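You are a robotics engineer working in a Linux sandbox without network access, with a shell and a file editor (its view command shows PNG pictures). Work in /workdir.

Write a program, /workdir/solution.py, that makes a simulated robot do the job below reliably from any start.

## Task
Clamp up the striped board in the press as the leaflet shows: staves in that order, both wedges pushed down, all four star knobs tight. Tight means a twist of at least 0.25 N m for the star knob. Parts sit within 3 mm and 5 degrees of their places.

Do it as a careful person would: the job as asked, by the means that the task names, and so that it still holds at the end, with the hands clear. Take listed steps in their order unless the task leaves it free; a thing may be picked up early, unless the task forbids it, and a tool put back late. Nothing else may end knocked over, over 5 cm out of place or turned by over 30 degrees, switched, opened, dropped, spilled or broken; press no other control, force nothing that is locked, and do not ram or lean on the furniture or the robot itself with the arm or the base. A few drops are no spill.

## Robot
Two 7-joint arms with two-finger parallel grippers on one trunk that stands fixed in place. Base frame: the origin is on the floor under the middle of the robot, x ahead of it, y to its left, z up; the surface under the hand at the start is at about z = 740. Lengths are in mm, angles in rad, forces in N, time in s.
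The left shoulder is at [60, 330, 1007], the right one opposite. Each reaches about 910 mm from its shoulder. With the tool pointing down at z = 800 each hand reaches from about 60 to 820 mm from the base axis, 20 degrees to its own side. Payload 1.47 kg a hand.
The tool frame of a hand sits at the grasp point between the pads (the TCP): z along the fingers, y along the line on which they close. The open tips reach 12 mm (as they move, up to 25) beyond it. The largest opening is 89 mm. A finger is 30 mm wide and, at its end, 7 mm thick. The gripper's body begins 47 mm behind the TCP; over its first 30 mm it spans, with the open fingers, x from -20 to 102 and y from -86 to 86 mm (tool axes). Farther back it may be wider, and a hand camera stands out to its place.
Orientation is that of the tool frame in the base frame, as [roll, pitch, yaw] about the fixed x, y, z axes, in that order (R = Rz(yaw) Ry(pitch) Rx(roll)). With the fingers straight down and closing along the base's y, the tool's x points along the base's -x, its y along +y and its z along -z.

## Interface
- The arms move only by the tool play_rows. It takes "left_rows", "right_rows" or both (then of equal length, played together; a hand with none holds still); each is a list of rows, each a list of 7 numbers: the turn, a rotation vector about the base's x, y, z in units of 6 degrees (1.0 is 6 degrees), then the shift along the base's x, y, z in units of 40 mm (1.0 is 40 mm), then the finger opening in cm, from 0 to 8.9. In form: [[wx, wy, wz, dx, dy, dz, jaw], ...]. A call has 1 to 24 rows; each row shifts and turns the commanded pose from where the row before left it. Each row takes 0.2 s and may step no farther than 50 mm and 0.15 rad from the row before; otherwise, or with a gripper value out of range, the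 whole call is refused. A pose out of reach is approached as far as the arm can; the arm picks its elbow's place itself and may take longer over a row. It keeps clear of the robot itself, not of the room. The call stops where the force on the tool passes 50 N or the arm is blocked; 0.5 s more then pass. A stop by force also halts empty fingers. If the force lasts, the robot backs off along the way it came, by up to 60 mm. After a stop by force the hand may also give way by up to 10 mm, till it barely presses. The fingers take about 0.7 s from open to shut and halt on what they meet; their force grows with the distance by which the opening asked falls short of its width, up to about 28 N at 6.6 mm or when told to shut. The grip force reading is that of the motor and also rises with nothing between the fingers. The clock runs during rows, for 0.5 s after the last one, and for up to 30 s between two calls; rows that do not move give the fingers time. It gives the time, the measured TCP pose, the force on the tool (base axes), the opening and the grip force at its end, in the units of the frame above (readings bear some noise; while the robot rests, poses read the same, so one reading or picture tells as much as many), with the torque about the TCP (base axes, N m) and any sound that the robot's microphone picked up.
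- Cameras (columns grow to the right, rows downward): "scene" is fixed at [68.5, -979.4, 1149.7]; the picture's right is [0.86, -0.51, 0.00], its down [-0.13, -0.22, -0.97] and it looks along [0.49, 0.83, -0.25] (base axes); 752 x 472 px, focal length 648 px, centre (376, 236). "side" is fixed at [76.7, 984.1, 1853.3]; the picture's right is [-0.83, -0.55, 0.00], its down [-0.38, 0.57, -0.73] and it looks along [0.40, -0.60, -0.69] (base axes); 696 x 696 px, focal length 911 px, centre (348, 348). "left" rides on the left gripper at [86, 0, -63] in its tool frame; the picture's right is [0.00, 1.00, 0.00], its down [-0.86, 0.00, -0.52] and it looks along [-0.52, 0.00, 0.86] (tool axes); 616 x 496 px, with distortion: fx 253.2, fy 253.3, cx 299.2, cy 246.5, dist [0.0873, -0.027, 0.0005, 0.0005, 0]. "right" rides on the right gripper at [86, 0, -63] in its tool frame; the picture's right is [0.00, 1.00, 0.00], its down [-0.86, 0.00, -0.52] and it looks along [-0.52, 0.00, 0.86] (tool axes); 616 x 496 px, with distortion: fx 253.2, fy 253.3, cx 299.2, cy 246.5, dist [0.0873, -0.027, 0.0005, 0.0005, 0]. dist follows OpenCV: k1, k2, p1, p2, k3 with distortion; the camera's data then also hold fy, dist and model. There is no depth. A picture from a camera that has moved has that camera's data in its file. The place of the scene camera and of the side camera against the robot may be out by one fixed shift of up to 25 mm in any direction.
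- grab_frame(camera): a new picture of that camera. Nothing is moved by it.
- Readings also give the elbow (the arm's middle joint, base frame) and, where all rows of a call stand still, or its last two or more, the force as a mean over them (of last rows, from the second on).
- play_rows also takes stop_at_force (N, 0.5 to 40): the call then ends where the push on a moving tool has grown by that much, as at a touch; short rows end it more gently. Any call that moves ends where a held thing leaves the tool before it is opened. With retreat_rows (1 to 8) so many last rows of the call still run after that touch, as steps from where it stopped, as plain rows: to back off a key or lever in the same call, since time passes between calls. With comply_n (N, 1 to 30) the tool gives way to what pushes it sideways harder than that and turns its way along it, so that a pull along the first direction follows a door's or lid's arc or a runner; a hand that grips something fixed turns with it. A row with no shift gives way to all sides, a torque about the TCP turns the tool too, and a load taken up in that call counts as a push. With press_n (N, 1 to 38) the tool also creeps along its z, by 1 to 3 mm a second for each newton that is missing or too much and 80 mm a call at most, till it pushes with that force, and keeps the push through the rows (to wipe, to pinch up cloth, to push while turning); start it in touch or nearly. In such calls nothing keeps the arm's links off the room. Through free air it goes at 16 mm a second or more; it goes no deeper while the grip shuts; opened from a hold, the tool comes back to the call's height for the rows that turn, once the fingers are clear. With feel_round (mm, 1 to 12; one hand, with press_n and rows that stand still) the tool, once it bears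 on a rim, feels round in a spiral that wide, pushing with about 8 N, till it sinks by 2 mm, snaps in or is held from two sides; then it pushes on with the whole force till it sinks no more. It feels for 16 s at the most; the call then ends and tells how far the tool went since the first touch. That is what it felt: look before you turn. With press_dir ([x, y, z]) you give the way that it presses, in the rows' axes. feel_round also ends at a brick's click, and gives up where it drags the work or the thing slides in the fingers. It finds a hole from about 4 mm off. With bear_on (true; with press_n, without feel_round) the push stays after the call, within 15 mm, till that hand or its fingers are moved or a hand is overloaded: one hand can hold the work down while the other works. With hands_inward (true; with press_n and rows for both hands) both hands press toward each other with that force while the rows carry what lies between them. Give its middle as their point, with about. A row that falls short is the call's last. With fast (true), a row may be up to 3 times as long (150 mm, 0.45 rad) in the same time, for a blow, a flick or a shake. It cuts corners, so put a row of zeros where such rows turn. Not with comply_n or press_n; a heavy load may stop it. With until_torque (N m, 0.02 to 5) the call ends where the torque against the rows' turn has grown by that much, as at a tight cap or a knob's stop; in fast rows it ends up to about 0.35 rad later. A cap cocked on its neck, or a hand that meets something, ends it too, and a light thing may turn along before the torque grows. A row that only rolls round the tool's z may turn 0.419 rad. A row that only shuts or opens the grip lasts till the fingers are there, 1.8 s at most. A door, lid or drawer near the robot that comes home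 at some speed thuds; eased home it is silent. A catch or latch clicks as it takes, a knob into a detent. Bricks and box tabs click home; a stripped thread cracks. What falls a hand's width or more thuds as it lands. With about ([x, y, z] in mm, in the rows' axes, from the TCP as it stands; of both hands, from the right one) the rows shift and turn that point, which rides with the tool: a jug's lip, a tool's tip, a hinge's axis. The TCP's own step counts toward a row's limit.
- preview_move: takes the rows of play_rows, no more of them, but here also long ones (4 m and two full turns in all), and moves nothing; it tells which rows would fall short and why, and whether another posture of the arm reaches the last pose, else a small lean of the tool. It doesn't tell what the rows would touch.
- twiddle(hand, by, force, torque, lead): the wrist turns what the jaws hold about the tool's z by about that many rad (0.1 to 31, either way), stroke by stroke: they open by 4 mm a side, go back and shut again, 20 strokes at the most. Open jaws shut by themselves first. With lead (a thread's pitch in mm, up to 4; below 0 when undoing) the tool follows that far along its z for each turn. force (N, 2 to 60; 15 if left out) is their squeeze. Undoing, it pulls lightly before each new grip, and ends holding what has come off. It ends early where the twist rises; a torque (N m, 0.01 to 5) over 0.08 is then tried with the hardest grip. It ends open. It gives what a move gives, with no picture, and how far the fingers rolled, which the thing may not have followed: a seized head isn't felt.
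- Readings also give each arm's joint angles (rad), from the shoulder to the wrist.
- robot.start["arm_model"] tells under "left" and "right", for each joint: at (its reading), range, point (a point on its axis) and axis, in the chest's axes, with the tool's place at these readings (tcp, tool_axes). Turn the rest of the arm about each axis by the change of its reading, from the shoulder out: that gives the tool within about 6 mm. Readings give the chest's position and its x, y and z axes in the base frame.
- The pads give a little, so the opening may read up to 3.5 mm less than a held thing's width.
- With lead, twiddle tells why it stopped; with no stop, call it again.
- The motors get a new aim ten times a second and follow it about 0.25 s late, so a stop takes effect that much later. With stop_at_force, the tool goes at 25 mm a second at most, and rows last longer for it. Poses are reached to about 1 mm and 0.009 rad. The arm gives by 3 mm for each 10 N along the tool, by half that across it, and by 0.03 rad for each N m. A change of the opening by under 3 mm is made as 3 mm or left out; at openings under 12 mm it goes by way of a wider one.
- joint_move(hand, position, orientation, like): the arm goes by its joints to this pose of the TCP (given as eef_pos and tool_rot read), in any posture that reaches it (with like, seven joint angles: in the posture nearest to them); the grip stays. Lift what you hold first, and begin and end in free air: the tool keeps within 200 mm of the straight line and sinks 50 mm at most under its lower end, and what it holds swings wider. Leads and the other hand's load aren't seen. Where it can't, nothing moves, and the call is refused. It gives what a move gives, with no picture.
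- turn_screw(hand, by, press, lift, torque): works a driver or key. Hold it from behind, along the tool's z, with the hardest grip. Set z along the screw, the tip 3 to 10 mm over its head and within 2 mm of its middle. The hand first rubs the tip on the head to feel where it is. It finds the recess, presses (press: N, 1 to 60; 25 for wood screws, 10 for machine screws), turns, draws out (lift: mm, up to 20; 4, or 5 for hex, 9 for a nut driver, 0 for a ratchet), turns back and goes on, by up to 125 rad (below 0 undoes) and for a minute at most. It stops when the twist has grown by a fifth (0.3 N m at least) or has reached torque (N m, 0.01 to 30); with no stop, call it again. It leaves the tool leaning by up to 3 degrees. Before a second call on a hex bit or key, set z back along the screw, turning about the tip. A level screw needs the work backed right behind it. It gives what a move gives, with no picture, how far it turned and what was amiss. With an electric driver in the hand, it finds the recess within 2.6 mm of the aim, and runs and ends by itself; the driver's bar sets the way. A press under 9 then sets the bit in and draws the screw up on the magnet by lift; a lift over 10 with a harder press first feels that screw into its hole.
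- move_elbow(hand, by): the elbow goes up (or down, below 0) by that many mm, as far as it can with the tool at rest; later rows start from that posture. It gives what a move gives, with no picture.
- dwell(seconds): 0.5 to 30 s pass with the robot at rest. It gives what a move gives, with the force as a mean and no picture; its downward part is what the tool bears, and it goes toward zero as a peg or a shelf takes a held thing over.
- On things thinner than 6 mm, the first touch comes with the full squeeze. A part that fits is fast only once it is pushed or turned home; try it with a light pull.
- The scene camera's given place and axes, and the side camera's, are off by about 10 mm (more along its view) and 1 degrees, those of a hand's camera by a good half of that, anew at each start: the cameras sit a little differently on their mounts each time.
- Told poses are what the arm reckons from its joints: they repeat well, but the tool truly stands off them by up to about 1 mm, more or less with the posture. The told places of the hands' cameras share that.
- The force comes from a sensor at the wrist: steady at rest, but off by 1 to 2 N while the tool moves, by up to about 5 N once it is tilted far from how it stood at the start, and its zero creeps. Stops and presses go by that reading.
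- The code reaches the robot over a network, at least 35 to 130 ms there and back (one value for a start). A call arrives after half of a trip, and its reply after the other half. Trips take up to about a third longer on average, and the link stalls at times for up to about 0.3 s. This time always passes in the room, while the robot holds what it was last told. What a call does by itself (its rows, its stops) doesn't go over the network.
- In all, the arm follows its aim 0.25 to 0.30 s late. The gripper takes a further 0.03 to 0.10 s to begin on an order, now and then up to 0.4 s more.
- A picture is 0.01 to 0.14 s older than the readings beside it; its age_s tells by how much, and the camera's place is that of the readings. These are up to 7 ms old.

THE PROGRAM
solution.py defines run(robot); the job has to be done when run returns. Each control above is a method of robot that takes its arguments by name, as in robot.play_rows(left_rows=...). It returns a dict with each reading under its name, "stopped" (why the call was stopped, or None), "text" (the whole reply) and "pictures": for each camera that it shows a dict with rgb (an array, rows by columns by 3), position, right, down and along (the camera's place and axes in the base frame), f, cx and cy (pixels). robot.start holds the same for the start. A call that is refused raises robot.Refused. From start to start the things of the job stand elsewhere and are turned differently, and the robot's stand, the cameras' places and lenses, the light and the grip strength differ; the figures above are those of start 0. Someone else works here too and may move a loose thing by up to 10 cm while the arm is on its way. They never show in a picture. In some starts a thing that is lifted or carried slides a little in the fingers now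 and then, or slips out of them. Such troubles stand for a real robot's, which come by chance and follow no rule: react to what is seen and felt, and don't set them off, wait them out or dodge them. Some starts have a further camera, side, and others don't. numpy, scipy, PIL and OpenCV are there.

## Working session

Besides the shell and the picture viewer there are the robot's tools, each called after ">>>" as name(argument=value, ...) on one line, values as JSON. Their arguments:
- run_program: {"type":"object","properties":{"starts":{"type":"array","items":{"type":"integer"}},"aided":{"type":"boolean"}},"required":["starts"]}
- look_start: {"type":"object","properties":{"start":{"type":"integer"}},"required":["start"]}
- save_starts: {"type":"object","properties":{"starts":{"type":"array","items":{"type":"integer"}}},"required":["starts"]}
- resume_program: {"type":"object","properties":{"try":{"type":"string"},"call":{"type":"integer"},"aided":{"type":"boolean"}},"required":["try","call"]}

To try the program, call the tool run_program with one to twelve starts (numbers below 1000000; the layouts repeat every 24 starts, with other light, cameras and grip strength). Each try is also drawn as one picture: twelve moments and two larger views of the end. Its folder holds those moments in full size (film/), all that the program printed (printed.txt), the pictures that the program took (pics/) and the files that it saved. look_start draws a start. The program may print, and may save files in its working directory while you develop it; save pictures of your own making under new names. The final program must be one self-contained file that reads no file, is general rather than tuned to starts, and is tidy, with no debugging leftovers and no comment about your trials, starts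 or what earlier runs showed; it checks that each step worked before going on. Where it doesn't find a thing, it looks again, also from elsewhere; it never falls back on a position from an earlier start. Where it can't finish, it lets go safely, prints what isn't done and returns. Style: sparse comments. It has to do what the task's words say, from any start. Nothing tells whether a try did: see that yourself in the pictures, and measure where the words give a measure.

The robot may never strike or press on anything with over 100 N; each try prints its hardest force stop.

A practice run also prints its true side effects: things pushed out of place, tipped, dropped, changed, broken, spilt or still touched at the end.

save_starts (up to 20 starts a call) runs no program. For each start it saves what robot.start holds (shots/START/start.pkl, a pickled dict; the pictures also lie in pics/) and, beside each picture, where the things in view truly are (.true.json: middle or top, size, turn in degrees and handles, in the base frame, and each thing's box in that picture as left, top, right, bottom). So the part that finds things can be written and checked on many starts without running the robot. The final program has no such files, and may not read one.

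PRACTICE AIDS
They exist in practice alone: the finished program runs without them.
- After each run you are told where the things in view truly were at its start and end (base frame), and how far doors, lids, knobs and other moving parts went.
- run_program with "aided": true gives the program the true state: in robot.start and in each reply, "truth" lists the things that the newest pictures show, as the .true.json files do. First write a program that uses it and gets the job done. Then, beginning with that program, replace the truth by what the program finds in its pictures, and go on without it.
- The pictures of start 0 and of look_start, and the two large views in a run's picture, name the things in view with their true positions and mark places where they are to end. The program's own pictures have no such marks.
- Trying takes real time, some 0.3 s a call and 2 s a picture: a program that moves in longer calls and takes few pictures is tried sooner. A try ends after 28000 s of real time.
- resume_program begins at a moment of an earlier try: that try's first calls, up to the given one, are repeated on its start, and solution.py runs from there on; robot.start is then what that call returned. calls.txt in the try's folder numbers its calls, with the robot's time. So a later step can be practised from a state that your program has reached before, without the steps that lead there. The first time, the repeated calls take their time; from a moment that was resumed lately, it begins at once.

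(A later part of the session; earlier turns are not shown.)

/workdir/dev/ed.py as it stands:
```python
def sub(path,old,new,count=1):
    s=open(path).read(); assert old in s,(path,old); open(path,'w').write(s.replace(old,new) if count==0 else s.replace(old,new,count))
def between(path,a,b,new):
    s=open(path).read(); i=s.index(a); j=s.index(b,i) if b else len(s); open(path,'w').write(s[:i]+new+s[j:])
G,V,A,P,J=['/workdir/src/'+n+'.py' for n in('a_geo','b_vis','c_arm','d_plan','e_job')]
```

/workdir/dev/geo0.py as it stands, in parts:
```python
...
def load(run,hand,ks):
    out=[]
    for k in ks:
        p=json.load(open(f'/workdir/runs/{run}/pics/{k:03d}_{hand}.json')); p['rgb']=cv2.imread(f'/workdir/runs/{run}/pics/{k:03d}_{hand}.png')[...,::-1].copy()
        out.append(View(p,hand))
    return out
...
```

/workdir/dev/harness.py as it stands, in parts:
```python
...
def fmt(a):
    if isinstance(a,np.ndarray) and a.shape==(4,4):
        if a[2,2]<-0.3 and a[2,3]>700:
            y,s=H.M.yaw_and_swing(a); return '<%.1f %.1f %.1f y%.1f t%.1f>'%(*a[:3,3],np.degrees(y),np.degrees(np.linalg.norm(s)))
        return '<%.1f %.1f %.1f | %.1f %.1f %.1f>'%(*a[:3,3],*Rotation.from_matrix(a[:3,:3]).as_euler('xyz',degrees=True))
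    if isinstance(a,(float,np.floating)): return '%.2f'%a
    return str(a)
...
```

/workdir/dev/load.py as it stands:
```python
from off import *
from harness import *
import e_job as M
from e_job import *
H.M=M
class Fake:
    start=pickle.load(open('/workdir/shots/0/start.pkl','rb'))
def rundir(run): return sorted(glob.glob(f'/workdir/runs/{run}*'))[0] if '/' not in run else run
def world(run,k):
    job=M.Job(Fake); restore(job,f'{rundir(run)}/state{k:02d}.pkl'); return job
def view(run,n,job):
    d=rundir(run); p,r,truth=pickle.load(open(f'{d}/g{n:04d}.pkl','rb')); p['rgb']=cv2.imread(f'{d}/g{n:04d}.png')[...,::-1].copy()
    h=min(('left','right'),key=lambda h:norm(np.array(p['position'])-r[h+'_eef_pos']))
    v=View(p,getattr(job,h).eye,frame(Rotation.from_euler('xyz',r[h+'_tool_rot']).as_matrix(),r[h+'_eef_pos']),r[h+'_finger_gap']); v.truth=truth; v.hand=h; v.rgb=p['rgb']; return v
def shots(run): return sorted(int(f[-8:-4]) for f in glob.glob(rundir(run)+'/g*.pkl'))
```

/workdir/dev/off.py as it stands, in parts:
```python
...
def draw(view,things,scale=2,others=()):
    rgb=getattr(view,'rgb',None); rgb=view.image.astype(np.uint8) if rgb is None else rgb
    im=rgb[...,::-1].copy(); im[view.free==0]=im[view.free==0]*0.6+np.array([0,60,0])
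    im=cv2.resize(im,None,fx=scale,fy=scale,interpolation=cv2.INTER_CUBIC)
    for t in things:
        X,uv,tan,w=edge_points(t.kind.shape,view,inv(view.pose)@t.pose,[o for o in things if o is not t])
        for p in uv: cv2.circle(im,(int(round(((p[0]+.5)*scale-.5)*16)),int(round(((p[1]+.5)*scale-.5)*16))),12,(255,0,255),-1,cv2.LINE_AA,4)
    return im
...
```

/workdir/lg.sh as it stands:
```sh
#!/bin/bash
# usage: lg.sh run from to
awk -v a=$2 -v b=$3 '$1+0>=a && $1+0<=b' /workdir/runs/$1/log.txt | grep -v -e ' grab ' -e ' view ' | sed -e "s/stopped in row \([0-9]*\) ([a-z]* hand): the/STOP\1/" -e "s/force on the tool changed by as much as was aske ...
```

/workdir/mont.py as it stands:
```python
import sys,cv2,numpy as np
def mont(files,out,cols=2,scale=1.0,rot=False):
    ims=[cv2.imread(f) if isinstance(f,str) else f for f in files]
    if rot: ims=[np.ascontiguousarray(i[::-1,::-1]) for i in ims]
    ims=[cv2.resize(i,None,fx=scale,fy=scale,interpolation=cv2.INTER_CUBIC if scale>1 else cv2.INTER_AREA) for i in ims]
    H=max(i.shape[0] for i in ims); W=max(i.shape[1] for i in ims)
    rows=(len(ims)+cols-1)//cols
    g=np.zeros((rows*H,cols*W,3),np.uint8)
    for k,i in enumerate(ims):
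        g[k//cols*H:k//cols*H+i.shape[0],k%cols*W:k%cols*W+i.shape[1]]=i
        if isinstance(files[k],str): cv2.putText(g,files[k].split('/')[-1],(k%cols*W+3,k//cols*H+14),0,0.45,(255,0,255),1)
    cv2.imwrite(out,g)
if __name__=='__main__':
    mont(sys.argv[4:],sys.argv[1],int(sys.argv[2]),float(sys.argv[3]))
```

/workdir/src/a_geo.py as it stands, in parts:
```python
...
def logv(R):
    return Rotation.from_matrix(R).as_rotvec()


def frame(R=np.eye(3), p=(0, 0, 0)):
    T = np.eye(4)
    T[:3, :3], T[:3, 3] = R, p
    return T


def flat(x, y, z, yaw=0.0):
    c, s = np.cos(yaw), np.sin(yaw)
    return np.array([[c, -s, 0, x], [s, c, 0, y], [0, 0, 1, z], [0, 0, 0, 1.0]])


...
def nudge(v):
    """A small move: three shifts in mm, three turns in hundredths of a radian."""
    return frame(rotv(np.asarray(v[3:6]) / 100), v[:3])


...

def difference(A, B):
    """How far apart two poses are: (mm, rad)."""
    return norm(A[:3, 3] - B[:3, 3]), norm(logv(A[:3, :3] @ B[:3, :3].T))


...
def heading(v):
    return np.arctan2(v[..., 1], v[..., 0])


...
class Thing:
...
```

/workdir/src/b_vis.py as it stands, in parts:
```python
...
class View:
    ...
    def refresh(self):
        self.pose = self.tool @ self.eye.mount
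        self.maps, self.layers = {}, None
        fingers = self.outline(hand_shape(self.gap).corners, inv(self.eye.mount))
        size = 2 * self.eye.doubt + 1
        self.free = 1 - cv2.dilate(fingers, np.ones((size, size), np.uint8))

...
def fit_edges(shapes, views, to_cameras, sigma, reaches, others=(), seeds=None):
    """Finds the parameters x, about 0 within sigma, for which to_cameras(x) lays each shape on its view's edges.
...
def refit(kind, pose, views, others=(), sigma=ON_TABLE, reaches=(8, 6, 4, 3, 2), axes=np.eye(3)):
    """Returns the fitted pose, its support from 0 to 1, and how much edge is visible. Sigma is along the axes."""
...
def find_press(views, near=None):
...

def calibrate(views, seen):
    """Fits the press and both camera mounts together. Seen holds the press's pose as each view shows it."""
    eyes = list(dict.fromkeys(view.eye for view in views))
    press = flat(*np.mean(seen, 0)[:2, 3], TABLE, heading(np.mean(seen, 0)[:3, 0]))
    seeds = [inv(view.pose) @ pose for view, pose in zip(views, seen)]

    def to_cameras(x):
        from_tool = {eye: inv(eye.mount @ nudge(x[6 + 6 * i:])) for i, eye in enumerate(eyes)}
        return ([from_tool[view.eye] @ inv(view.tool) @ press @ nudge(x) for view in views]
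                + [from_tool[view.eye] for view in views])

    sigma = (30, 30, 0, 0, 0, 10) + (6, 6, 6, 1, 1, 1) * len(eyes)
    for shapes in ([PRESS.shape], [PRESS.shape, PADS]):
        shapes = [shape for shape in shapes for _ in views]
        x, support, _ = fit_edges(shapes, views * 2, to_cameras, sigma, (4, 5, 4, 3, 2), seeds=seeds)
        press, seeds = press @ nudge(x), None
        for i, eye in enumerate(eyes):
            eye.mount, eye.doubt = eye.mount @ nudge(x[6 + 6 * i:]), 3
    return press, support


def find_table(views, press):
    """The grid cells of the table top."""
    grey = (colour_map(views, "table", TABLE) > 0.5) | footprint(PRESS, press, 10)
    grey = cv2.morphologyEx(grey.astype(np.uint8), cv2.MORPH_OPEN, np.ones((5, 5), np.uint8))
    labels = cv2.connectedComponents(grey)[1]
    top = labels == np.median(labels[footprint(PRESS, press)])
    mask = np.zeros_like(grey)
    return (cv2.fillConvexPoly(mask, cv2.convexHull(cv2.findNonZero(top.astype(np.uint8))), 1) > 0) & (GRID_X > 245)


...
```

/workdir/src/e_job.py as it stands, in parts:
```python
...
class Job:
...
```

```bash
cd /workdir; ./lg.sh 016_start53 40 56 | head -30; echo; ./lg.sh 016_start61 38 52 | head -30; echo; ./lg.sh 016_start63 345 367 | head -40
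```

```text
 40 92.5 . r 23 <409.9 -611.5 969.2 y-34.5 t0.3> F [-0.2 0.4 -0.3] T -0.06 -0.05 0.01 g 88.8 
 40 92.5 travel left 970.00 0 <710.5 434.1 866.0 y-83.4 t0.0>
 41 97.2 . l 20 <710.2 434.2 866.6 y-83.4 t0.2> F [-0.3 0.7 0. ] T -0.10 -0.07 0.01 g 88.8 
 42 98.0 . l 1 <710.2 434.4 865.9 y-83.4 t0.2> F [ 0.1 0.3 -0.4] T -0.04 0.00 0.01 g 88.8 
 43 98.0 update walnut 0.95 <707.4 458.1 751.0 | 0.0 0.0 96.5> [-0.3 0.2 0. ]
 43 98.0 update walnut 0.94 <627.7 440.7 751.0 | 0.0 0.0 94.8> [-0.5 -1. 0. ]
 43 98.0 update ash 0.81 <793.8 371.4 751.0 | 0.0 0.0 97.8> [-0.2 -0.4 0. ]
 43 98.0 update ash 0.81 <572.2 436.9 751.0 | 0.0 0.0 86.8> [-1.1 -0.9 0. ]
 44 99.8 . l 2 <709.6 434.3 818.8 y-83.4 t0.1> F [ 0.2 0.1 -0.1] T -0.01 0.03 0.00 g 38.0 
 45 100.8 . l 2 <709.9 434.6 802.5 y-83.5 t0.1> F [-0.1 0.3 0. ] T -0.05 -0.02 0.00 g 38.0 
 45 100.8 settle [-0.2 0.3 -0.5] [ 0. -0.2 -0.2]
 46 103.0 . l 7 <710.3 434.5 768.6 y-83.4 t0.2> F [ 0.1 0.2 -0.1] T -0.03 0.00 0.00 g 38.0 {'saf': 6} 
 47 104.0 . l 1 <710.3 434.7 768.5 y-83.4 t0.2> F [0.3 0.3 0. ] T -0.05 0.03 0.02 g 18.0 
 47 104.0 gap 18.00 18.00
 48 105.2 . l 3 <710.1 435.4 798.4 y-83.4 t0.2> F [-0.4 0.2 -1. ] T -0.03 -0.06 0.01 g 18.0 
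 48 105.2 travel left 822.50 0 <693.6 126.0 822.5 y-90.0 t0.1>
 49 106.2 . l 1 <710.2 434.6 822.4 y-83.4 t0.2> F [ 0.5 0.4 -0.6] T -0.07 0.05 0.00 g 18.0 
 50 108.7 . l 9 <693.6 126.2 822.3 y-90.0 t0.2> F [ 0.2 0.4 -0.8] T -0.07 0.03 0.01 g 18.0 
 51 109.6 . l 1 <693.6 126.7 822.3 y-90.0 t0.2> F [ 0.2 0.4 -0.8] T -0.08 0.02 0.00 g 18.0 
 52 109.6 hold 0.82 <-0.3 -0.0 -0.0 | -0.0 0.0 -0.2> 0.80 <-0.3 -0.1 -0.7 | 0.0 0.2 -0.2> 
 52 109.6 local press 0.74 345.00 <-0.1 -0.2 0.0 | 0.0 0.0 -0.0>
 53 110.8 . l 1 <692.9 126.9 811.9 y-90.0 t0.2> F [ 0.1 0.4 -0.4] T -0.07 0.00 0.00 g 0.0 STOP1 held thing left the tool
 53 110.8 TROUBLE the hand was stopped on its way
 53 110.8 STEP 1 lay stave 1 (walnut)
 53 110.8 travel left 822.50 0 <693.7 126.3 822.5 y-89.9 t0.1>
 54 111.7 . l 1 <692.8 127.3 822.0 y-90.0 t0.2> F [ 0. 0.1 -0.3] T -0.01 -0.01 0.00 g 0.0 
 54 111.7 TROUBLE the walnut slipped out
 54 111.7 STEP 1 lay stave 1 (walnut)
 54 111.7 dropped walnut <692.9 150.6 804.5 | -0.2 0.0 89.8>
 54 111.7 travel left 910.00 0 <692.9 150.6 910.0 y-85.8 t15.0>

 38 84.3 . l 1 <708.9 313.9 866.5 y-85.2 t0.2> F [ 0. -0.2 0.3] T 0.04 -0.01 0.00 g 88.9 
 39 84.3 update walnut 0.94 <658.2 350.4 751.0 | 0.0 0.0 89.8> [0.5 0.4 0. ]
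 39 84.3 update walnut 0.90 <704.8 338.3 751.0 | 0.0 0.0 94.6> [-0.6 0.7 0. ]
 40 86.1 . l 2 <708.3 314.5 818.8 y-85.2 t0.1> F [0.1 0.1 0.1] T -0.02 0.01 0.00 g 38.0 
 41 87.2 . l 2 <708.4 314.8 802.6 y-85.2 t0.1> F [-0.1 -0.2 -0.1] T 0.03 -0.02 0.00 g 38.0 
 42 88.0 . l 1 <706.9 313.6 803.8 y-85.2 t0.1> F [-0.4 -0.4 0.1] T 0.06 -0.06 0.00 g 38.0 
 43 88.8 . l 1 <707.2 314.9 802.5 y-85.2 t0.1> F [-0.1 -0.5 0.3] T 0.08 -0.02 0.01 g 38.0 
 44 89.7 . l 1 <707.0 313.5 803.7 y-85.7 t0.1> F [ 0. -0.2 0.3] T 0.04 0.00 0.01 g 38.0 
 44 89.7 settle [ 0.3 -0.9 0.8] [-0.6 0. -0.2]
 45 91.7 . l 7 <706.3 314.0 769.0 y-85.7 t0.0> F [-0.2 -0.3 0.2] T 0.04 -0.04 0.01 g 38.0 {'saf': 6} 
 46 93.0 . l 1 <706.4 314.0 769.1 y-85.7 t0.5> F [ 0.2 -0.5 -0.1] T 0.03 -0.01 0.01 g 17.9 
 46 93.0 gap 17.90 18.00
 47 94.2 . l 3 <706.8 314.0 798.4 y-85.7 t0.5> F [-0.1 0. -0.4] T 0.00 -0.01 0.00 g 17.9 
 47 94.2 travel left 823.10 0 <693.2 74.2 823.1 y89.8 t0.4>
 48 95.4 . l 1 <707.2 314.9 823.0 y-85.7 t0.5> F [ 0. -0.6 -0.7] T 0.08 -0.01 0.00 g 17.9 
 49 96.7 . l 0 <706.9 314.4 822.8 y-85.8 t0.5> F [-0.3 -0.1 -0.5] T 0.01 -0.04 0.00 g 17.9 {'hand': 'left', 'by': 300} 
 50 102.4 . l 24 <692.3 74.6 822.7 y90.0 t0.2> F [-0.1 -0.2 0.2] T 0.04 -0.01 0.00 g 0.0 STOP24 held thing left the tool
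 50 102.4 TROUBLE the walnut slipped out
 50 102.4 STEP 1 lay stave 1 (walnut)
 50 102.4 dropped walnut <692.2 50.2 804.7 | -0.2 -0.3 -90.0>
 50 102.4 travel left 910.00 0 <692.2 50.2 910.0 y-93.9 t15.0>
 51 103.7 . l 3 <691.8 75.1 909.4 y90.0 t0.2> F [-0.3 0.2 -0.2] T -0.03 -0.05 0.02 g 0.0 
 52 109.1 . l 24 <692.3 50.7 909.6 y-86.8 t14.1> F [ 0.2 -0.2 0. ] T 0.04 0.02 0.00 g 88.9 

 345 503.8 . r 1 <564.9 141.5 837.6 y-0.4 t3.8> F [ 0. 0.3 -0.2] T 0.00 0.01 -0.01 g 24.0 
 345 503.8 settle [-0.2 -0. -0.6] [-0.3 -0.1 0. ]
 346 506.4 . r 10 <564.5 141.5 822.2 y-0.3 t3.8> F [ 0.2 0.5 -0.2] T -0.04 0.05 -0.01 g 24.0 {'saf': 4} 
 346 506.4 lower [-0.6 -0. -1. ]
 347 508.9 . r 10 <566.5 141.9 811.6 y-0.3 t3.9> F [-0.2 -0.6 4.4] T -0.08 0.07 0.04 g 24.0 {'saf': 8} 
 347 508.9 wedge [-0.1 0.4 0.4]
 348 510.4 . r 1 <566.4 142.0 811.4 y-0.3 t3.8> F [0. 0.3 0. ] T -0.02 0.01 0.00 g 36.0 
 349 511.8 . r 4 <565.5 141.9 863.9 y-0.3 t3.8> F [-0.1 0.4 -0.3] T -0.02 -0.01 -0.01 g 36.0 
 350 512.5 . r 1 <565.8 141.6 863.9 y-0.3 t3.8> F [0.2 0.3 0. ] T -0.01 0.02 -0.01 g 36.0 
 351 512.5 confirm wedge 0.88 [-1.4 -0.7 -0.8] 0.02
 351 512.5 STEP 10 push the wedges down
 351 512.5 travel right 864.21 0 <571.4 142.0 857.5 y-0.1 t0.0>
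 352 514.4 . r 3 <570.8 142.1 857.5 y-0.3 t0.3> F [0.5 0.1 0. ] T 0.02 0.09 -0.01 g 0.0 
 353 515.2 . r 1 <570.6 142.4 853.8 y-0.2 t0.2> F [ 0. 0.1 -0.3] T 0.02 -0.01 -0.01 g 0.0 
 354 516.0 . r 1 <571.3 141.9 855.2 y-0.2 t0.2> F [0.1 0.2 0.3] T 0.00 0.02 -0.01 g 0.0 
 354 516.0 settle [-0.1 -0.1 0.7] [-0.2 -0.1 -0.3]
 355 519.1 . r 12 <571.1 141.8 831.9 y-0.2 t0.2> F [0.1 0.2 0.4] T -0.02 0.04 0.00 g 0.0 {'saf': 3} STOP12 force; the commanded pose now lies on the row's line, as far along as the tool got
 355 519.1 touch -0.60 [0.1 0.2 0.4]
 356 523.8 . r 20 <571.4 144.2 832.5 y0.2 t0.3> F [-7.7 -5.8 24.7] T -0.28 0.37 -0.04 g 0.0 {'saf': 30} 
 356 523.8 pressed 0.00 [-7.7 -5.8 24.7]
 357 524.8 . r 2 <570.4 141.4 841.3 y0.2 t0.2> F [ 0.3 0.4 -0.9] T -0.04 0.07 0.00 g 0.0 
 357 524.8 TROUBLE the wedge is not down
 357 524.8 STEP 10 push the wedges down
 357 524.8 travel right 857.50 0 <571.4 142.0 857.5 y-0.1 t0.0>
 358 525.7 . r 1 <570.9 142.0 858.2 y0.2 t0.1> F [0.5 0.4 0.1] T -0.03 0.08 0.00 g 0.0 
 359 526.7 . r 2 <572.4 142.0 858.3 y-0.3 t0.1> F [ 0.2 0.7 -0.2] T -0.08 0.04 0.00 g 0.0 
 360 527.5 . r 1 <572.3 142.0 855.0 y-0.3 t0.1> F [0.2 0.2 0. ] T -0.01 0.04 0.00 g 0.0 
 361 528.3 . r 1 <571.7 142.7 855.2 y-0.3 t0.4> F [0.3 0.5 0.2] T -0.03 0.05 0.00 g 0.0 
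 362 529.1 . r 1 <570.8 142.0 854.9 y0.2 t0.1> F [0.3 0.4 0.3] T -0.03 0.06 0.00 g 0.0 
 363 529.9 . r 1 <571.1 141.9 854.4 y0.2 t0.1> F [0. 0.3 0.2] T -0.01 0.02 0.00 g 0.0 
 363 529.9 settle [-0.3 -0.1 -0.1] [ 0.5 -0.2 0.2]
 364 533.0 . r 12 <572.0 141.6 832.1 y-0.3 t0.2> F [-0.3 0. 0.8] T -0.04 0.03 0.00 g 0.0 {'saf': 3} STOP12 force; the commanded pose now lies on the row's line, as far along as the tool got
 364 533.0 touch -0.40 [-0.3 0. 0.8]
 365 537.6 . r 20 <572.1 143.6 832.3 y0.2 t0.4> F [-7.8 -5.9 24.9] T -0.25 0.32 -0.04 g 0.0 {'saf': 30} 
 365 537.6 pressed -0.20 [-7.8 -5.9 24.9]
 366 538.6 . r 2 <571.9 142.0 842.1 y0.2 t0.2> F [ 0.2 0.2 -0.5] T 0.00 0.05 0.00 g 0.0 
 366 538.6 TROUBLE the wedge is not down
 366 538.6 STEP 10 push the wedges down
 366 538.6 travel right 857.50 0 <571.4 142.0 857.5 y-0.1 t0.0>
 367 539.4 . r 1 <571.6 141.5 856.8 y0.2 t0.2> F [ 0. -0.1 -0.2] T 0.04 0.02 -0.01 g 0.0 
```

View /workdir/runs/016_start58/v0048.jpg

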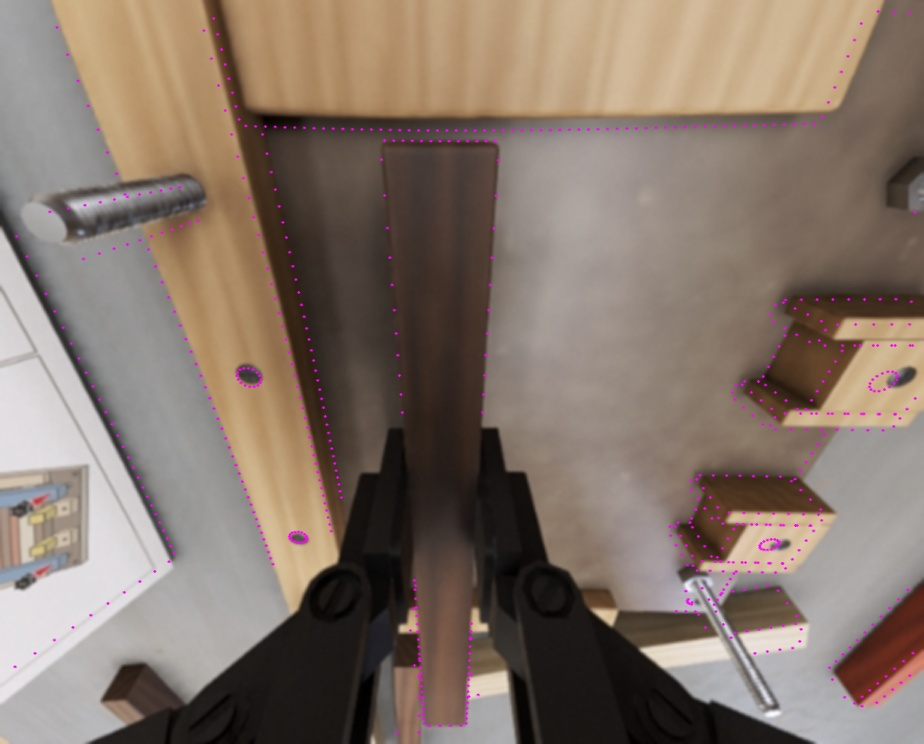

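```bash
cd /workdir/dev; cat > t_58.py <<'E'
from load import *
job=world('016_start58',1)
for n in shots('016_start58')[-4:]:
    v=view('016_start58',n,job)
    print(n,fmt(v.tool))
    for t in v.truth:
        if 'press' in str(t.get('name')) or (t.get('middle') and t['middle'][2]>760 and 'stave' in t['name']): print('  ',{k:t[k] for k in t if k not in('box','handles')})
E
python t_58.py 2>&1 | cut -c1-220 | head -20; cat off.py | head -30; grep -h ' press <' ../runs/016*/log.txt | cut -c1-140
```

```text
33 <611.8 -26.2 899.4 y80.2 t15.0>
   {'name': 'press leaflet', 'centre': [920.0, -109.0, 873.0], 'size': [420.0, 193.0, 265.0], 'yaw': -93.0, 'tilt': 0, 'foot_top_z': [740.0, 1005.0]}
36 <401.8 -348.3 865.5 y-22.3 t0.1>
48 <682.6 -23.7 822.3 y-89.7 t0.1>
   {'name': 'press leaflet', 'centre': [920.0, -109.0, 873.0], 'size': [420.0, 193.0, 265.0], 'yaw': -93.0, 'tilt': 0, 'foot_top_z': [740.0, 1005.0]}
54 <667.8 -23.6 821.3 y-89.7 t0.1>
   {'name': 'press leaflet', 'centre': [920.0, -109.0, 873.0], 'size': [420.0, 193.0, 265.0], 'yaw': -93.0, 'tilt': 0, 'foot_top_z': [740.0, 1005.0]}
import sys,glob,pickle,re,time,json; sys.path[:0]=['/workdir/src','/workdir']
from b_vis import *
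import b_vis
from mont import mont
np.set_printoptions(precision=2,suppress=True,linewidth=200)
def survey(run):
    m=pickle.load(open(f'/workdir/runs/{run}/meta.pkl','rb')); f=sorted(p for p in glob.glob(f'/workdir/runs/{run}/pics/*.png') if '/000_' not in p)
    eyes={'left':Eye(),'right':Eye()}; V=[]; th={}
    for e,p in zip(m,f):
        e['pic']['rgb']=cv2.imread(p)[...,::-1].copy(); h=e['hand']; v=View(e['pic'],eyes[h],frame(Rotation.from_euler('xyz',e['r'][h+'_tool_rot']).as_matrix(),e['r'][h+'_eef_pos']),e['r'][h+'_finger_gap']); v.hand=h; v.rgb=e['pic']['rgb']
        v.rep=frame(Rotation.from_euler('xyz',e['r'][h+'_tool_rot']).as_matrix(),e['r'][h+'_eef_pos']); V.append(v)
        for t in e['truth'] or []: th[(t['name'],tuple(t['centre']))]=t
    return V,list(th.values())
def draw(view,things,scale=2,others=()):
    rgb=getattr(view,'rgb',None); rgb=view.image.astype(np.uint8) if rgb is None else rgb
    im=rgb[...,::-1].copy(); im[view.free==0]=im[view.free==0]*0.6+np.array([0,60,0])
    im=cv2.resize(im,None,fx=scale,fy=scale,interpolation=cv2.INTER_CUBIC)
    for t in things:
        X,uv,tan,w=edge_points(t.kind.shape,view,inv(view.pose)@t.pose,[o for o in things if o is not t])
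        for p in uv: cv2.circle(im,(int(round(((p[0]+.5)*scale-.5)*16)),int(round(((p[1]+.5)*scale-.5)*16))),12,(255,0,255),-1,cv2.LINE_AA,4)
    return im
def xyz(T): return np.r_[T[:3,3],np.degrees(logv(T[:3,:3]))]
  33   58.6 press <730.4 100.1 740.0 | 0.0 0.0 0.0> 0.87 <-1.5 3.8 2.8 | -0.3 -0.5 -0.4> <-1.4 3.4 -2.0 | 0.3 0.2 -0.1>
  34   59.3 press <730.4 149.7 740.0 | 0.0 0.0 -0.1> 0.91 <3.0 3.1 -11.8 | -0.3 -0.6 0.3> <-1.2 2.5 -0.9 | -0.5 0.5 0.5>
  38   75.2 press <730.6 149.6 740.0 | 0.0 0.0 -0.0> 0.91 <2.8 -0.8 9.5 | -0.6 0.7 -0.3> <1.3 -6.4 2.4 | -0.3 0.7 -0.6>
  33   59.6 press <731.7 0.5 740.0 | 0.0 0.0 0.1> 0.77 <2.5 7.3 -1.2 | -0.1 -0.1 0.7> <2.0 -1.4 -1.1 | -0.4 0.3 0.1>
  33   58.2 press <730.6 0.3 740.0 | 0.0 0.0 -0.1> 0.87 <-1.2 7.0 1.1 | -0.3 -0.2 0.2> <0.2 0.7 -0.8 | -0.4 0.3 -0.4>
  34   61.5 press <730.1 49.7 740.0 | 0.0 0.0 -0.2> 0.86 <5.9 2.0 -12.7 | 0.1 -0.1 -0.2> <-3.3 -3.7 -15.6 | -0.3 -0.9 0.7>
  34   60.6 press <730.3 99.7 740.0 | 0.0 0.0 -0.1> 0.89 <-1.0 -1.0 6.9 | 0.1 -0.6 0.0> <-1.2 7.5 -6.3 | 0.2 -0.6 0.1>
  35   61.0 press <730.2 49.4 740.0 | 0.0 0.0 -0.2> 0.92 <-2.3 3.6 6.1 | -0.4 -0.3 -0.4> <-1.4 1.3 -8.6 | 0.2 0.4 -0.3>
```

```bash
cd /workdir/dev; cat > t_cal2.py <<'E'
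from load import *
import sys
def survey_views(run):
    job=M.Job(Fake); n1=pickle.load(open(rundir(run)+'/state01.pkl','rb'))['n']
    return job,[view(run,n,job) for n in shots(run) if n<=n1]
if __name__=='__main__':
  for run in sys.argv[1:]:
    job,V=survey_views(run); close,seen=[],[]
    for h in('left','right'):
        own=[v for v in V if v.hand==h]; press=find_press(own[:3]); print(h,fmt(press))
        for v in own[2:]:
            p=find_press([v],press)
            if p is not None: close.append(v); seen.append(p); print('  ',fmt(p),'%.2f %.0f'%refit(PRESS,p,[v],sigma=(15,15,6,1,1,5),reaches=(3,2))[1:])
    pose,s=calibrate(close,seen); print(fmt(pose),s,*[fmt(inv(CAMERA)@a.eye.mount) for a in job.arms])
    for v in close: v.refresh(); print('  ',v.hand,'%.2f'%refit(PRESS,pose,[v],sigma=(.01,)*6,reaches=(3,2))[1],end='')
    print()
    cv2.imwrite('/workdir/tmp/cal.jpg',np.vstack([np.hstack([draw(v,[Thing(PRESS,pose)],1) for v in close[i:i+3]]) for i in(0,3)]))
E
python t_cal2.py 016_start60 016_start58
```

```text
left <739.5 -1.9 742.6 | -0.0 -0.4 0.1>
   <739.5 -1.9 742.2 | -0.1 -0.3 0.1> 0.95 344
   <730.4 -7.9 738.7 | -0.4 -0.1 0.2> 0.90 474
   <733.7 8.7 738.9 | 0.4 -0.2 0.2> 0.92 484
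right <736.0 1.6 740.4 | -0.5 -0.6 0.1>
   <734.6 0.1 740.0 | 0.4 -0.5 -0.6> 0.90 268
   <732.8 -2.4 738.8 | -0.2 -0.5 -0.6> 0.87 452
   <730.3 2.0 738.3 | 0.4 -0.2 -0.6> 0.88 477
<730.6 0.3 740.0 | 0.0 0.0 -0.1> 0.874969544755897 <-1.2 7.0 1.1 | -0.3 -0.2 0.2> <0.2 0.7 -0.8 | -0.4 0.3 -0.4>
   left 0.91   left 0.91   left 0.90   right 0.85   right 0.84   right 0.87
left <741.1 3.8 739.9 | 0.1 -0.2 0.8>
   <741.2 3.7 739.5 | -0.1 -0.2 0.7> 0.95 343
   <735.3 -4.5 737.0 | -0.0 -0.4 0.8> 0.92 478
   <730.7 9.2 736.7 | 0.2 -0.1 0.8> 0.91 471
right <732.3 4.2 741.2 | 0.3 -0.3 0.2>
   <732.3 4.2 741.1 | 0.3 -0.3 0.2> 0.90 270
   <733.8 -1.0 741.6 | -0.3 -0.6 0.1> 0.87 460
   <727.6 0.6 739.9 | 0.3 0.3 0.1> 0.90 484
<731.7 0.5 740.0 | 0.0 0.0 0.1> 0.7732423362446917 <2.5 7.3 -1.2 | -0.1 -0.1 0.7> <2.0 -1.4 -1.1 | -0.4 0.3 0.1>
   left 0.95   left 0.86   left 0.91   right 0.90   right 0.49   right 0.66
```

```bash
cd /workdir/dev; cat > t_cal3.py <<'E'
from t_cal2 import *
run='016_start58'
job,V=survey_views(run); close,seen=[],[]
for h in('left','right'):
    own=[v for v in V if v.hand==h]; press=find_press(own[:3])
    for v in own[2:]:
        p=find_press([v],press)
        if p is not None: close.append(v); seen.append(p)
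views=close
eyes = list(dict.fromkeys(view.eye for view in views))
press = flat(*np.mean(seen, 0)[:2, 3], TABLE, heading(np.mean(seen, 0)[:3, 0]))
seeds = [inv(view.pose) @ pose for view, pose in zip(views, seen)]
def to_cameras(x):
    from_tool = {eye: inv(eye.mount @ nudge(x[6 + 6 * i:])) for i, eye in enumerate(eyes)}
    return ([from_tool[view.eye] @ inv(view.tool) @ press @ nudge(x) for view in views] + [from_tool[view.eye] for view in views])
sigma = (30, 30, 0, 0, 0, 10) + (6, 6, 6, 1, 1, 1) * len(eyes)
for R in [(4,),(4,5),(4,5,4),(4,5,4,3,2),(8,5,4,3,2)]:
    x, support, _ = fit_edges([PRESS.shape]*6, views * 2, to_cameras, sigma, R, seeds=seeds)
    print(R,x,round(support,2),[round(fit_edges([PRESS.shape],[v],lambda y:[C],(0.01,),(2,))[1],2) for v,C in zip(views,to_cameras(x))])
for v in views: print(fmt(v.tool))
E
python t_cal3.py; ../lg.sh 016_start58 24 33 | cut -c1-120
```

```text
(4,) [-2.2 -1.9  0.   0.   0.  -0.5  2.7  6.3 -0.7 -0.6 -0.1  1.   1.2 -0.6 -0.2 -0.4  0.7  0.3] 0.76 [0.95, 0.72, 0.9, 0.9, 0.58, 0.8]
(4, 5) [-2.2 -1.9  0.   0.   0.  -0.6  2.7  6.5 -0.8 -0.6 -0.1  1.   1.9 -1.1 -0.3 -0.6  0.5  0.3] 0.76 [0.95, 0.72, 0.92, 0.91, 0.53, 0.82]
(4, 5, 4) [-2.1 -1.7  0.   0.   0.  -0.6  2.8  6.5 -0.9 -0.5 -0.2  1.   2.2 -1.5 -0.5 -0.7  0.4  0.2] 0.77 [0.95, 0.74, 0.93, 0.91, 0.49, 0.81]
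(4, 5, 4, 3, 2) [-1.9 -1.5  0.   0.   0.  -0.5  2.8  6.6 -1.1 -0.5 -0.2  1.   2.8 -1.7 -0.9 -0.8  0.3  0. ] 0.78 [0.95, 0.81, 0.92, 0.91, 0.45, 0.74]
(8, 5, 4, 3, 2) [-2.1 -1.7  0.   0.   0.  -0.5  2.5  6.7 -0.9 -0.5 -0.1  1.   2.5 -1.5 -0.6 -0.7  0.4  0.1] 0.78 [0.96, 0.74, 0.93, 0.91, 0.47, 0.79]
<590.2 130.2 990.1 y-0.3 t30.0>
<621.9 2.7 900.0 y-79.8 t14.9>
<621.5 2.7 899.8 y79.6 t15.0>
<449.7 0.2 989.6 y-0.2 t20.2>
<611.6 -26.1 899.8 y-80.0 t15.1>
<611.8 -26.2 899.4 y80.2 t15.0>
 24 43.7 travel right 990.00 0 <450.0 0.0 990.0 y0.0 t20.0>
 25 47.0 . r 13 <449.7 0.1 989.5 y-0.2 t20.2> F [-0.1 0.1 0.6] T -0.02 0.01 0.00 g 88.7 
 26 47.8 . r 1 <449.7 0.2 989.6 y-0.2 t20.2> F [-0.3 0. 0.4] T 0.00 -0.02 0.00 g 88.7 
 27 47.8 travel right 990.00 0 <612.3 -26.2 900.0 y-80.0 t15.0>
 28 52.4 . r 16 <611.5 -26.0 899.5 y-80.0 t15.1> F [-0.4 1. 0.4] T -0.12 -0.04 0.01 g 88.7 
 29 53.3 . r 1 <611.6 -26.1 899.8 y-80.0 t15.1> F [-0.2 0.8 0.7] T -0.09 -0.02 0.00 g 88.7 
 30 53.3 travel right 900.00 0 <612.3 -26.2 900.0 y80.0 t15.0>
 31 58.8 . r 24 <611.7 -26.1 899.4 y80.2 t15.0> F [ 0. -1.5 -0.3] T 0.24 -0.01 0.01 g 88.7 
 32 59.6 . r 1 <611.8 -26.2 899.4 y80.2 t15.0> F [ 0.2 -1.7 -0.3] T 0.25 0.03 0.02 g 88.7 
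 33 59.6 press <731.7 0.5 740.0 | 0.0 0.0 0.1> 0.77 <2.5 7.3 -1.2 | -0.1 -0.1 0.7> <2.0 -1.4 -1.1 | -0.4 0.3 0.1>
 33 59.6 found holder 0.74 <678.4 -361.5 750.0 | 0.0 0.0 -0.2> 0.67
 33 59.6 found walnut 0.93 <711.2 305.6 751.0 | 0.0 0.0 88.2> 0.92
 33 59.6 found walnut 0.90 <901.4 338.8 751.0 | 0.0 0.0 94.1> 0.91
 33 59.6 found walnut 0.89 <380.5 -339.2 751.0 | 0.0 0.0 157.7> 0.92
 33 59.6 found ash 0.92 <754.9 280.2 751.0 | 0.0 0.0 90.2> 0.83
 33 59.6 found ash 0.81 <570.1 190.0 751.0 | 0.0 0.0 21.3> 0.60
 33 59.6 found padauk 0.93 <564.6 424.2 751.0 | 0.0 0.0 57.7> 0.88
 33 59.6 found padauk 0.80 <380.8 139.0 751.0 | 0.0 0.0 91.4> 0.89
 33 59.6 found bar 0.76 <583.4 -176.6 751.0 | 0.0 0.0 167.6> 0.76
 33 59.6 found bar 0.74 <675.9 -253.2 751.0 | 0.0 0.0 4.3> 0.88
 33 59.6 found wedge 0.93 <892.8 -388.9 765.0 | 0.0 0.0 15.0> 0.86
 33 59.6 found wedge 0.70 <462.4 -97.3 765.0 | 0.0 0.0 30.8> 0.79
 33 59.6 found knob 0.81 <760.6 -327.1 771.0 | 0.0 0.0 30.9> 0.54
 33 59.6 found knob 0.79 <689.8 -326.8 771.0 | 0.0 0.0 31.0> 0.54
 33 59.6 found knob 0.78 <689.7 -397.5 771.0 | 0.0 0.0 30.6> 0.51
 33 59.6 found knob 0.76 <760.5 -397.7 771.0 | 0.0 0.0 30.7> 0.50
 33 59.6 STEP 1 lay stave 1 (walnut)
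 33 59.6 plan right walnut True 2.68 <380.5 -339.2 751.0 | 0.0 0.0 157.7> <402.7 -348.3 769.0 y-22.3 t0.0> 38.00 <711.7 
 33 59.6 travel right 900.00 0 <402.7 -348.3 866.0 y-22.3 t0.0>
```

```bash
cd /workdir/dev; cat >> t_cal3.py <<'E'
x, support, _ = fit_edges([PRESS.shape]*6, views * 2, to_cameras, sigma, (4,), seeds=seeds)
for v,C,S in zip(views,to_cameras(x),seeds):
    D=S@inv(C); print(D[:3,3],np.degrees(logv(D[:3,:3])), '|', fmt(inv(CAMERA)@inv(v.tool)@flat(730,0,740)@inv(S)))
for n in shots(run)[:10]:
    p=pickle.load(open(f'{rundir(run)}/g{n:04d}.pkl','rb'))[0]; print(n,p['age_s'],p['f'],p.get('fy'),p['cx'],p['cy'],p.get('dist'))
E
python t_cal3.py | tail -16
```

```text
[-0.4 -1.2  0.2] [-0.2  0.  -0. ] | <2.9 8.4 -0.9 | -0.2 -0.1 0.7>
[ 0.6 -0.6  1.1] [-0.3 -0.2 -0.1] | <3.5 7.2 -1.7 | -0.1 0.1 0.9>
[-0.3 -1.1  0.6] [-0.1  0.2  0. ] | <1.8 7.5 -1.2 | -0.2 -0.3 0.7>
[-1.   0.2  0.1] [0.1 0.2 0.1] | <1.7 0.4 -0.1 | -0.3 0.2 0.3>
[ 1.1 -0.4 -1.1] [ 0.1 -0.1  0.1] | <1.7 0.2 1.1 | -0.3 0.4 0.3>
[-1.   0.6 -0.4] [-0.   0.1  0.1] | <1.1 -1.1 0.3 | -0.2 0.3 0.2>
4 0.037 253.2 253.3 299.2 246.5 [ 0.1 -0.   0.   0.   0. ]
7 0.053 253.2 253.3 299.2 246.5 [ 0.1 -0.   0.   0.   0. ]
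10 0.036 253.2 253.3 299.2 246.5 [ 0.1 -0.   0.   0.   0. ]
13 0.046 253.2 253.3 299.2 246.5 [ 0.1 -0.   0.   0.   0. ]
16 0.035 253.2 253.3 299.2 246.5 [ 0.1 -0.   0.   0.   0. ]
21 0.043 253.2 253.3 299.2 246.5 [ 0.1 -0.   0.   0.   0. ]
24 0.035 253.2 253.3 299.2 246.5 [ 0.1 -0.   0.   0.   0. ]
27 0.029 253.2 253.3 299.2 246.5 [ 0.1 -0.   0.   0.   0. ]
30 0.052 253.2 253.3 299.2 246.5 [ 0.1 -0.   0.   0.   0. ]
33 0.042 253.2 253.3 299.2 246.5 [ 0.1 -0.   0.   0.   0. ]
```

View /workdir/tmp/cal.jpg

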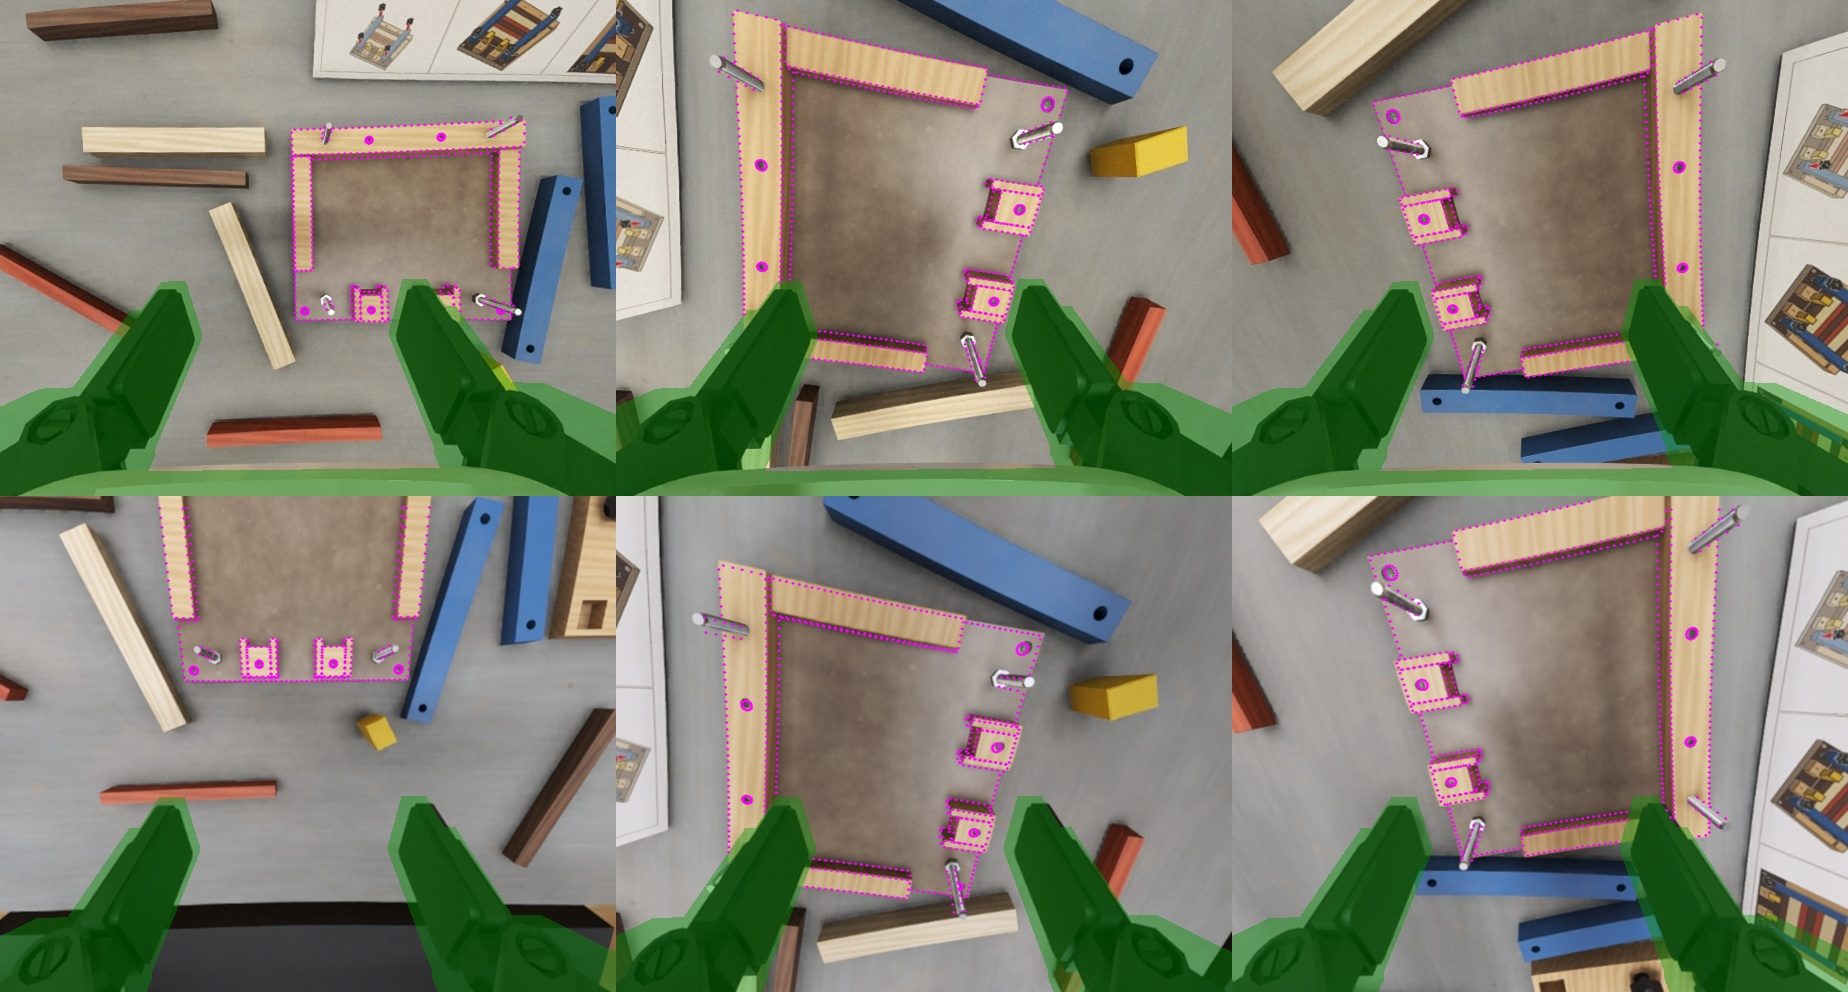

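```bash
cd /workdir/dev; cp -r ../src ../tmp/src_bak2; cat > e1.py <<'E'
from ed import *
between(V,'def calibrate(views, seen):','def find_table','''def calibrate(views, seen):
    """Fits a camera's mount and the press together. Seen holds the press's pose as each view shows it."""
    eye, press = views[0].eye, mean_on_table(seen)
    seeds = [inv(view.pose) @ pose for view, pose in zip(views, seen)]

    def to_cameras(x):
        from_tool, slack = inv(eye.mount @ nudge(x[6:])), x[12:].reshape(-1, 3)  # the tool stands a little off its reading
        return ([from_tool @ inv(view.tool) @ frame(p=off) @ press @ nudge(x) for view, off in zip(views, slack)]
                + [from_tool] * len(views))

    sigma = (30, 30, 0, 0, 0, 10) + (6, 6, 6, 1, 1, 1) + (0.2, 0.2, 0.2) * len(views)
    for shapes in ([PRESS.shape], [PRESS.shape, PADS]):
        shapes = [shape for shape in shapes for _ in views]
        x, support, _ = fit_edges(shapes, views * 2, to_cameras, sigma, (4, 5, 4, 3, 2), seeds=seeds)
        press, seeds = press @ nudge(x), None
        eye.mount, eye.doubt = eye.mount @ nudge(x[6:]), 3
    return press, support


''')
sub(G,'''def difference(A, B):''','''def mean_on_table(poses):
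    mean = np.mean(poses, 0)
    return flat(*mean[:2, 3], TABLE, heading(mean[:3, 0]))


def difference(A, B):''')
E
python e1.py; cat > t_cal4.py <<'E'
from t_cal2 import *
import os
for d in sorted(glob.glob('/workdir/runs/0*')):
    if not os.path.exists(d+'/state01.pkl') or not shots(d): continue
    try: job,V=survey_views(d)
    except Exception as e: continue
    if len(V)<10: continue
    old=pickle.load(open(d+'/state01.pkl','rb'))
    s=os.path.basename(d)[:13].ljust(13)
    for h,e in zip(('left','right'),old['eyes']):
        own=[v for v in V if v.hand==h]; press=find_press(own[:3]); close=[];seen=[]
        for v in own[2:]:
            p=find_press([v],press)
            if p is not None: close.append(v); seen.append(p)
        pose,sup=calibrate(close,seen); m=inv(e['mount'])@close[0].eye.mount
        s+=' | %6.1f %5.1f %5.2f s%.2f d %4.1f %4.1f %4.1f %4.1f %4.1f %4.1f'%(*pose[:2,3],np.degrees(heading(pose[:3,0])),sup,*m[:3,3],*np.degrees(logv(m[:3,:3])))
    print(s)
E
python t_cal4.py
```

```text
010_start16   |  730.4  49.7 -0.05 s0.87 d  0.2 -0.1  0.1 -0.0 -0.0  0.1 |  731.5  50.2  0.03 s0.86 d  0.4  0.9 -1.1  0.2 -0.1  0.2
010_start5    |  729.6 150.1 -0.06 s0.91 d  0.1 -0.5  0.5 -0.1 -0.0  0.1 |  730.3 150.2 -0.05 s0.90 d  0.1  0.1 -0.2  0.0 -0.0  0.0
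011_start16   |  730.3  49.8  0.01 s0.89 d  0.2 -0.1  0.2 -0.0 -0.0  0.1 |  731.5  49.1 -0.33 s0.86 d  1.3  0.9 -0.8  0.1 -0.3  0.5
011_start2    |  730.9  50.2  0.03 s0.93 d  0.2  0.1 -0.2  0.0 -0.0  0.1 |  731.0  48.7 -0.12 s0.86 d  0.6 -0.1  0.0  0.1 -0.1  0.3
011_start21   |  730.4 100.1  0.12 s0.90 d -0.1 -0.1  0.0 -0.0  0.0 -0.1 |  730.9  99.9 -0.12 s0.92 d  0.3  0.1 -0.2  0.0 -0.1  0.1
011_start5    |  729.8 150.3 -0.02 s0.91 d  0.1 -0.5  0.4 -0.1 -0.0  0.1 |  730.4 150.2 -0.02 s0.91 d  0.2  0.1 -0.2  0.0 -0.1  0.1
016_start48   |  730.7  99.9 -0.04 s0.93 d -0.0  0.0  0.0  0.0  0.0  0.1 |  730.2 100.5  0.17 s0.87 d -0.3 -0.0  0.2 -0.0  0.0 -0.1
016_start51   |  730.2 149.7 -0.04 s0.94 d -0.1 -0.1  0.1 -0.0  0.0 -0.0 |  730.8 150.3  0.07 s0.91 d -0.2  0.5 -0.8  0.0  0.1 -0.1
016_start53   |  730.6 149.6 -0.04 s0.91 d -0.0 -0.1  0.0 -0.0 -0.0 -0.0 |  730.7 149.7 -0.03 s0.92 d -0.0  0.1 -0.1  0.0 -0.0 -0.0
016_start58   |  731.8   0.3 -0.06 s0.93 d  0.3  0.2 -0.2  0.1 -0.1  0.1 |  730.8  -1.1 -0.06 s0.89 d -1.0  1.0  1.7  0.2  0.2  0.3
016_start60   |  730.5   0.2 -0.03 s0.94 d -0.1 -0.1  0.1 -0.0  0.0 -0.0 |  731.2   0.3 -0.17 s0.85 d  0.2  0.5 -0.7  0.1 -0.0  0.1
016_start61   |  730.4  49.7 -0.06 s0.88 d -0.2  0.1 -0.2  0.0  0.0 -0.1 |  729.8  50.4 -0.04 s0.89 d -0.3 -0.2  0.2 -0.0  0.1 -0.2
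016_start63   |  730.5  99.8 -0.04 s0.88 d -0.1  0.1 -0.0  0.0  0.0 -0.0 |  730.0 100.2  0.04 s0.94 d -0.3 -0.3  0.4 -0.0  0.1 -0.2
016_start65   |  730.3  49.6 -0.05 s0.92 d -0.1  0.1 -0.1 -0.0  0.0 -0.1 |  730.0  49.5 -0.12 s0.92 d -0.1 -0.0  0.1 -0.0  0.0 -0.0
```

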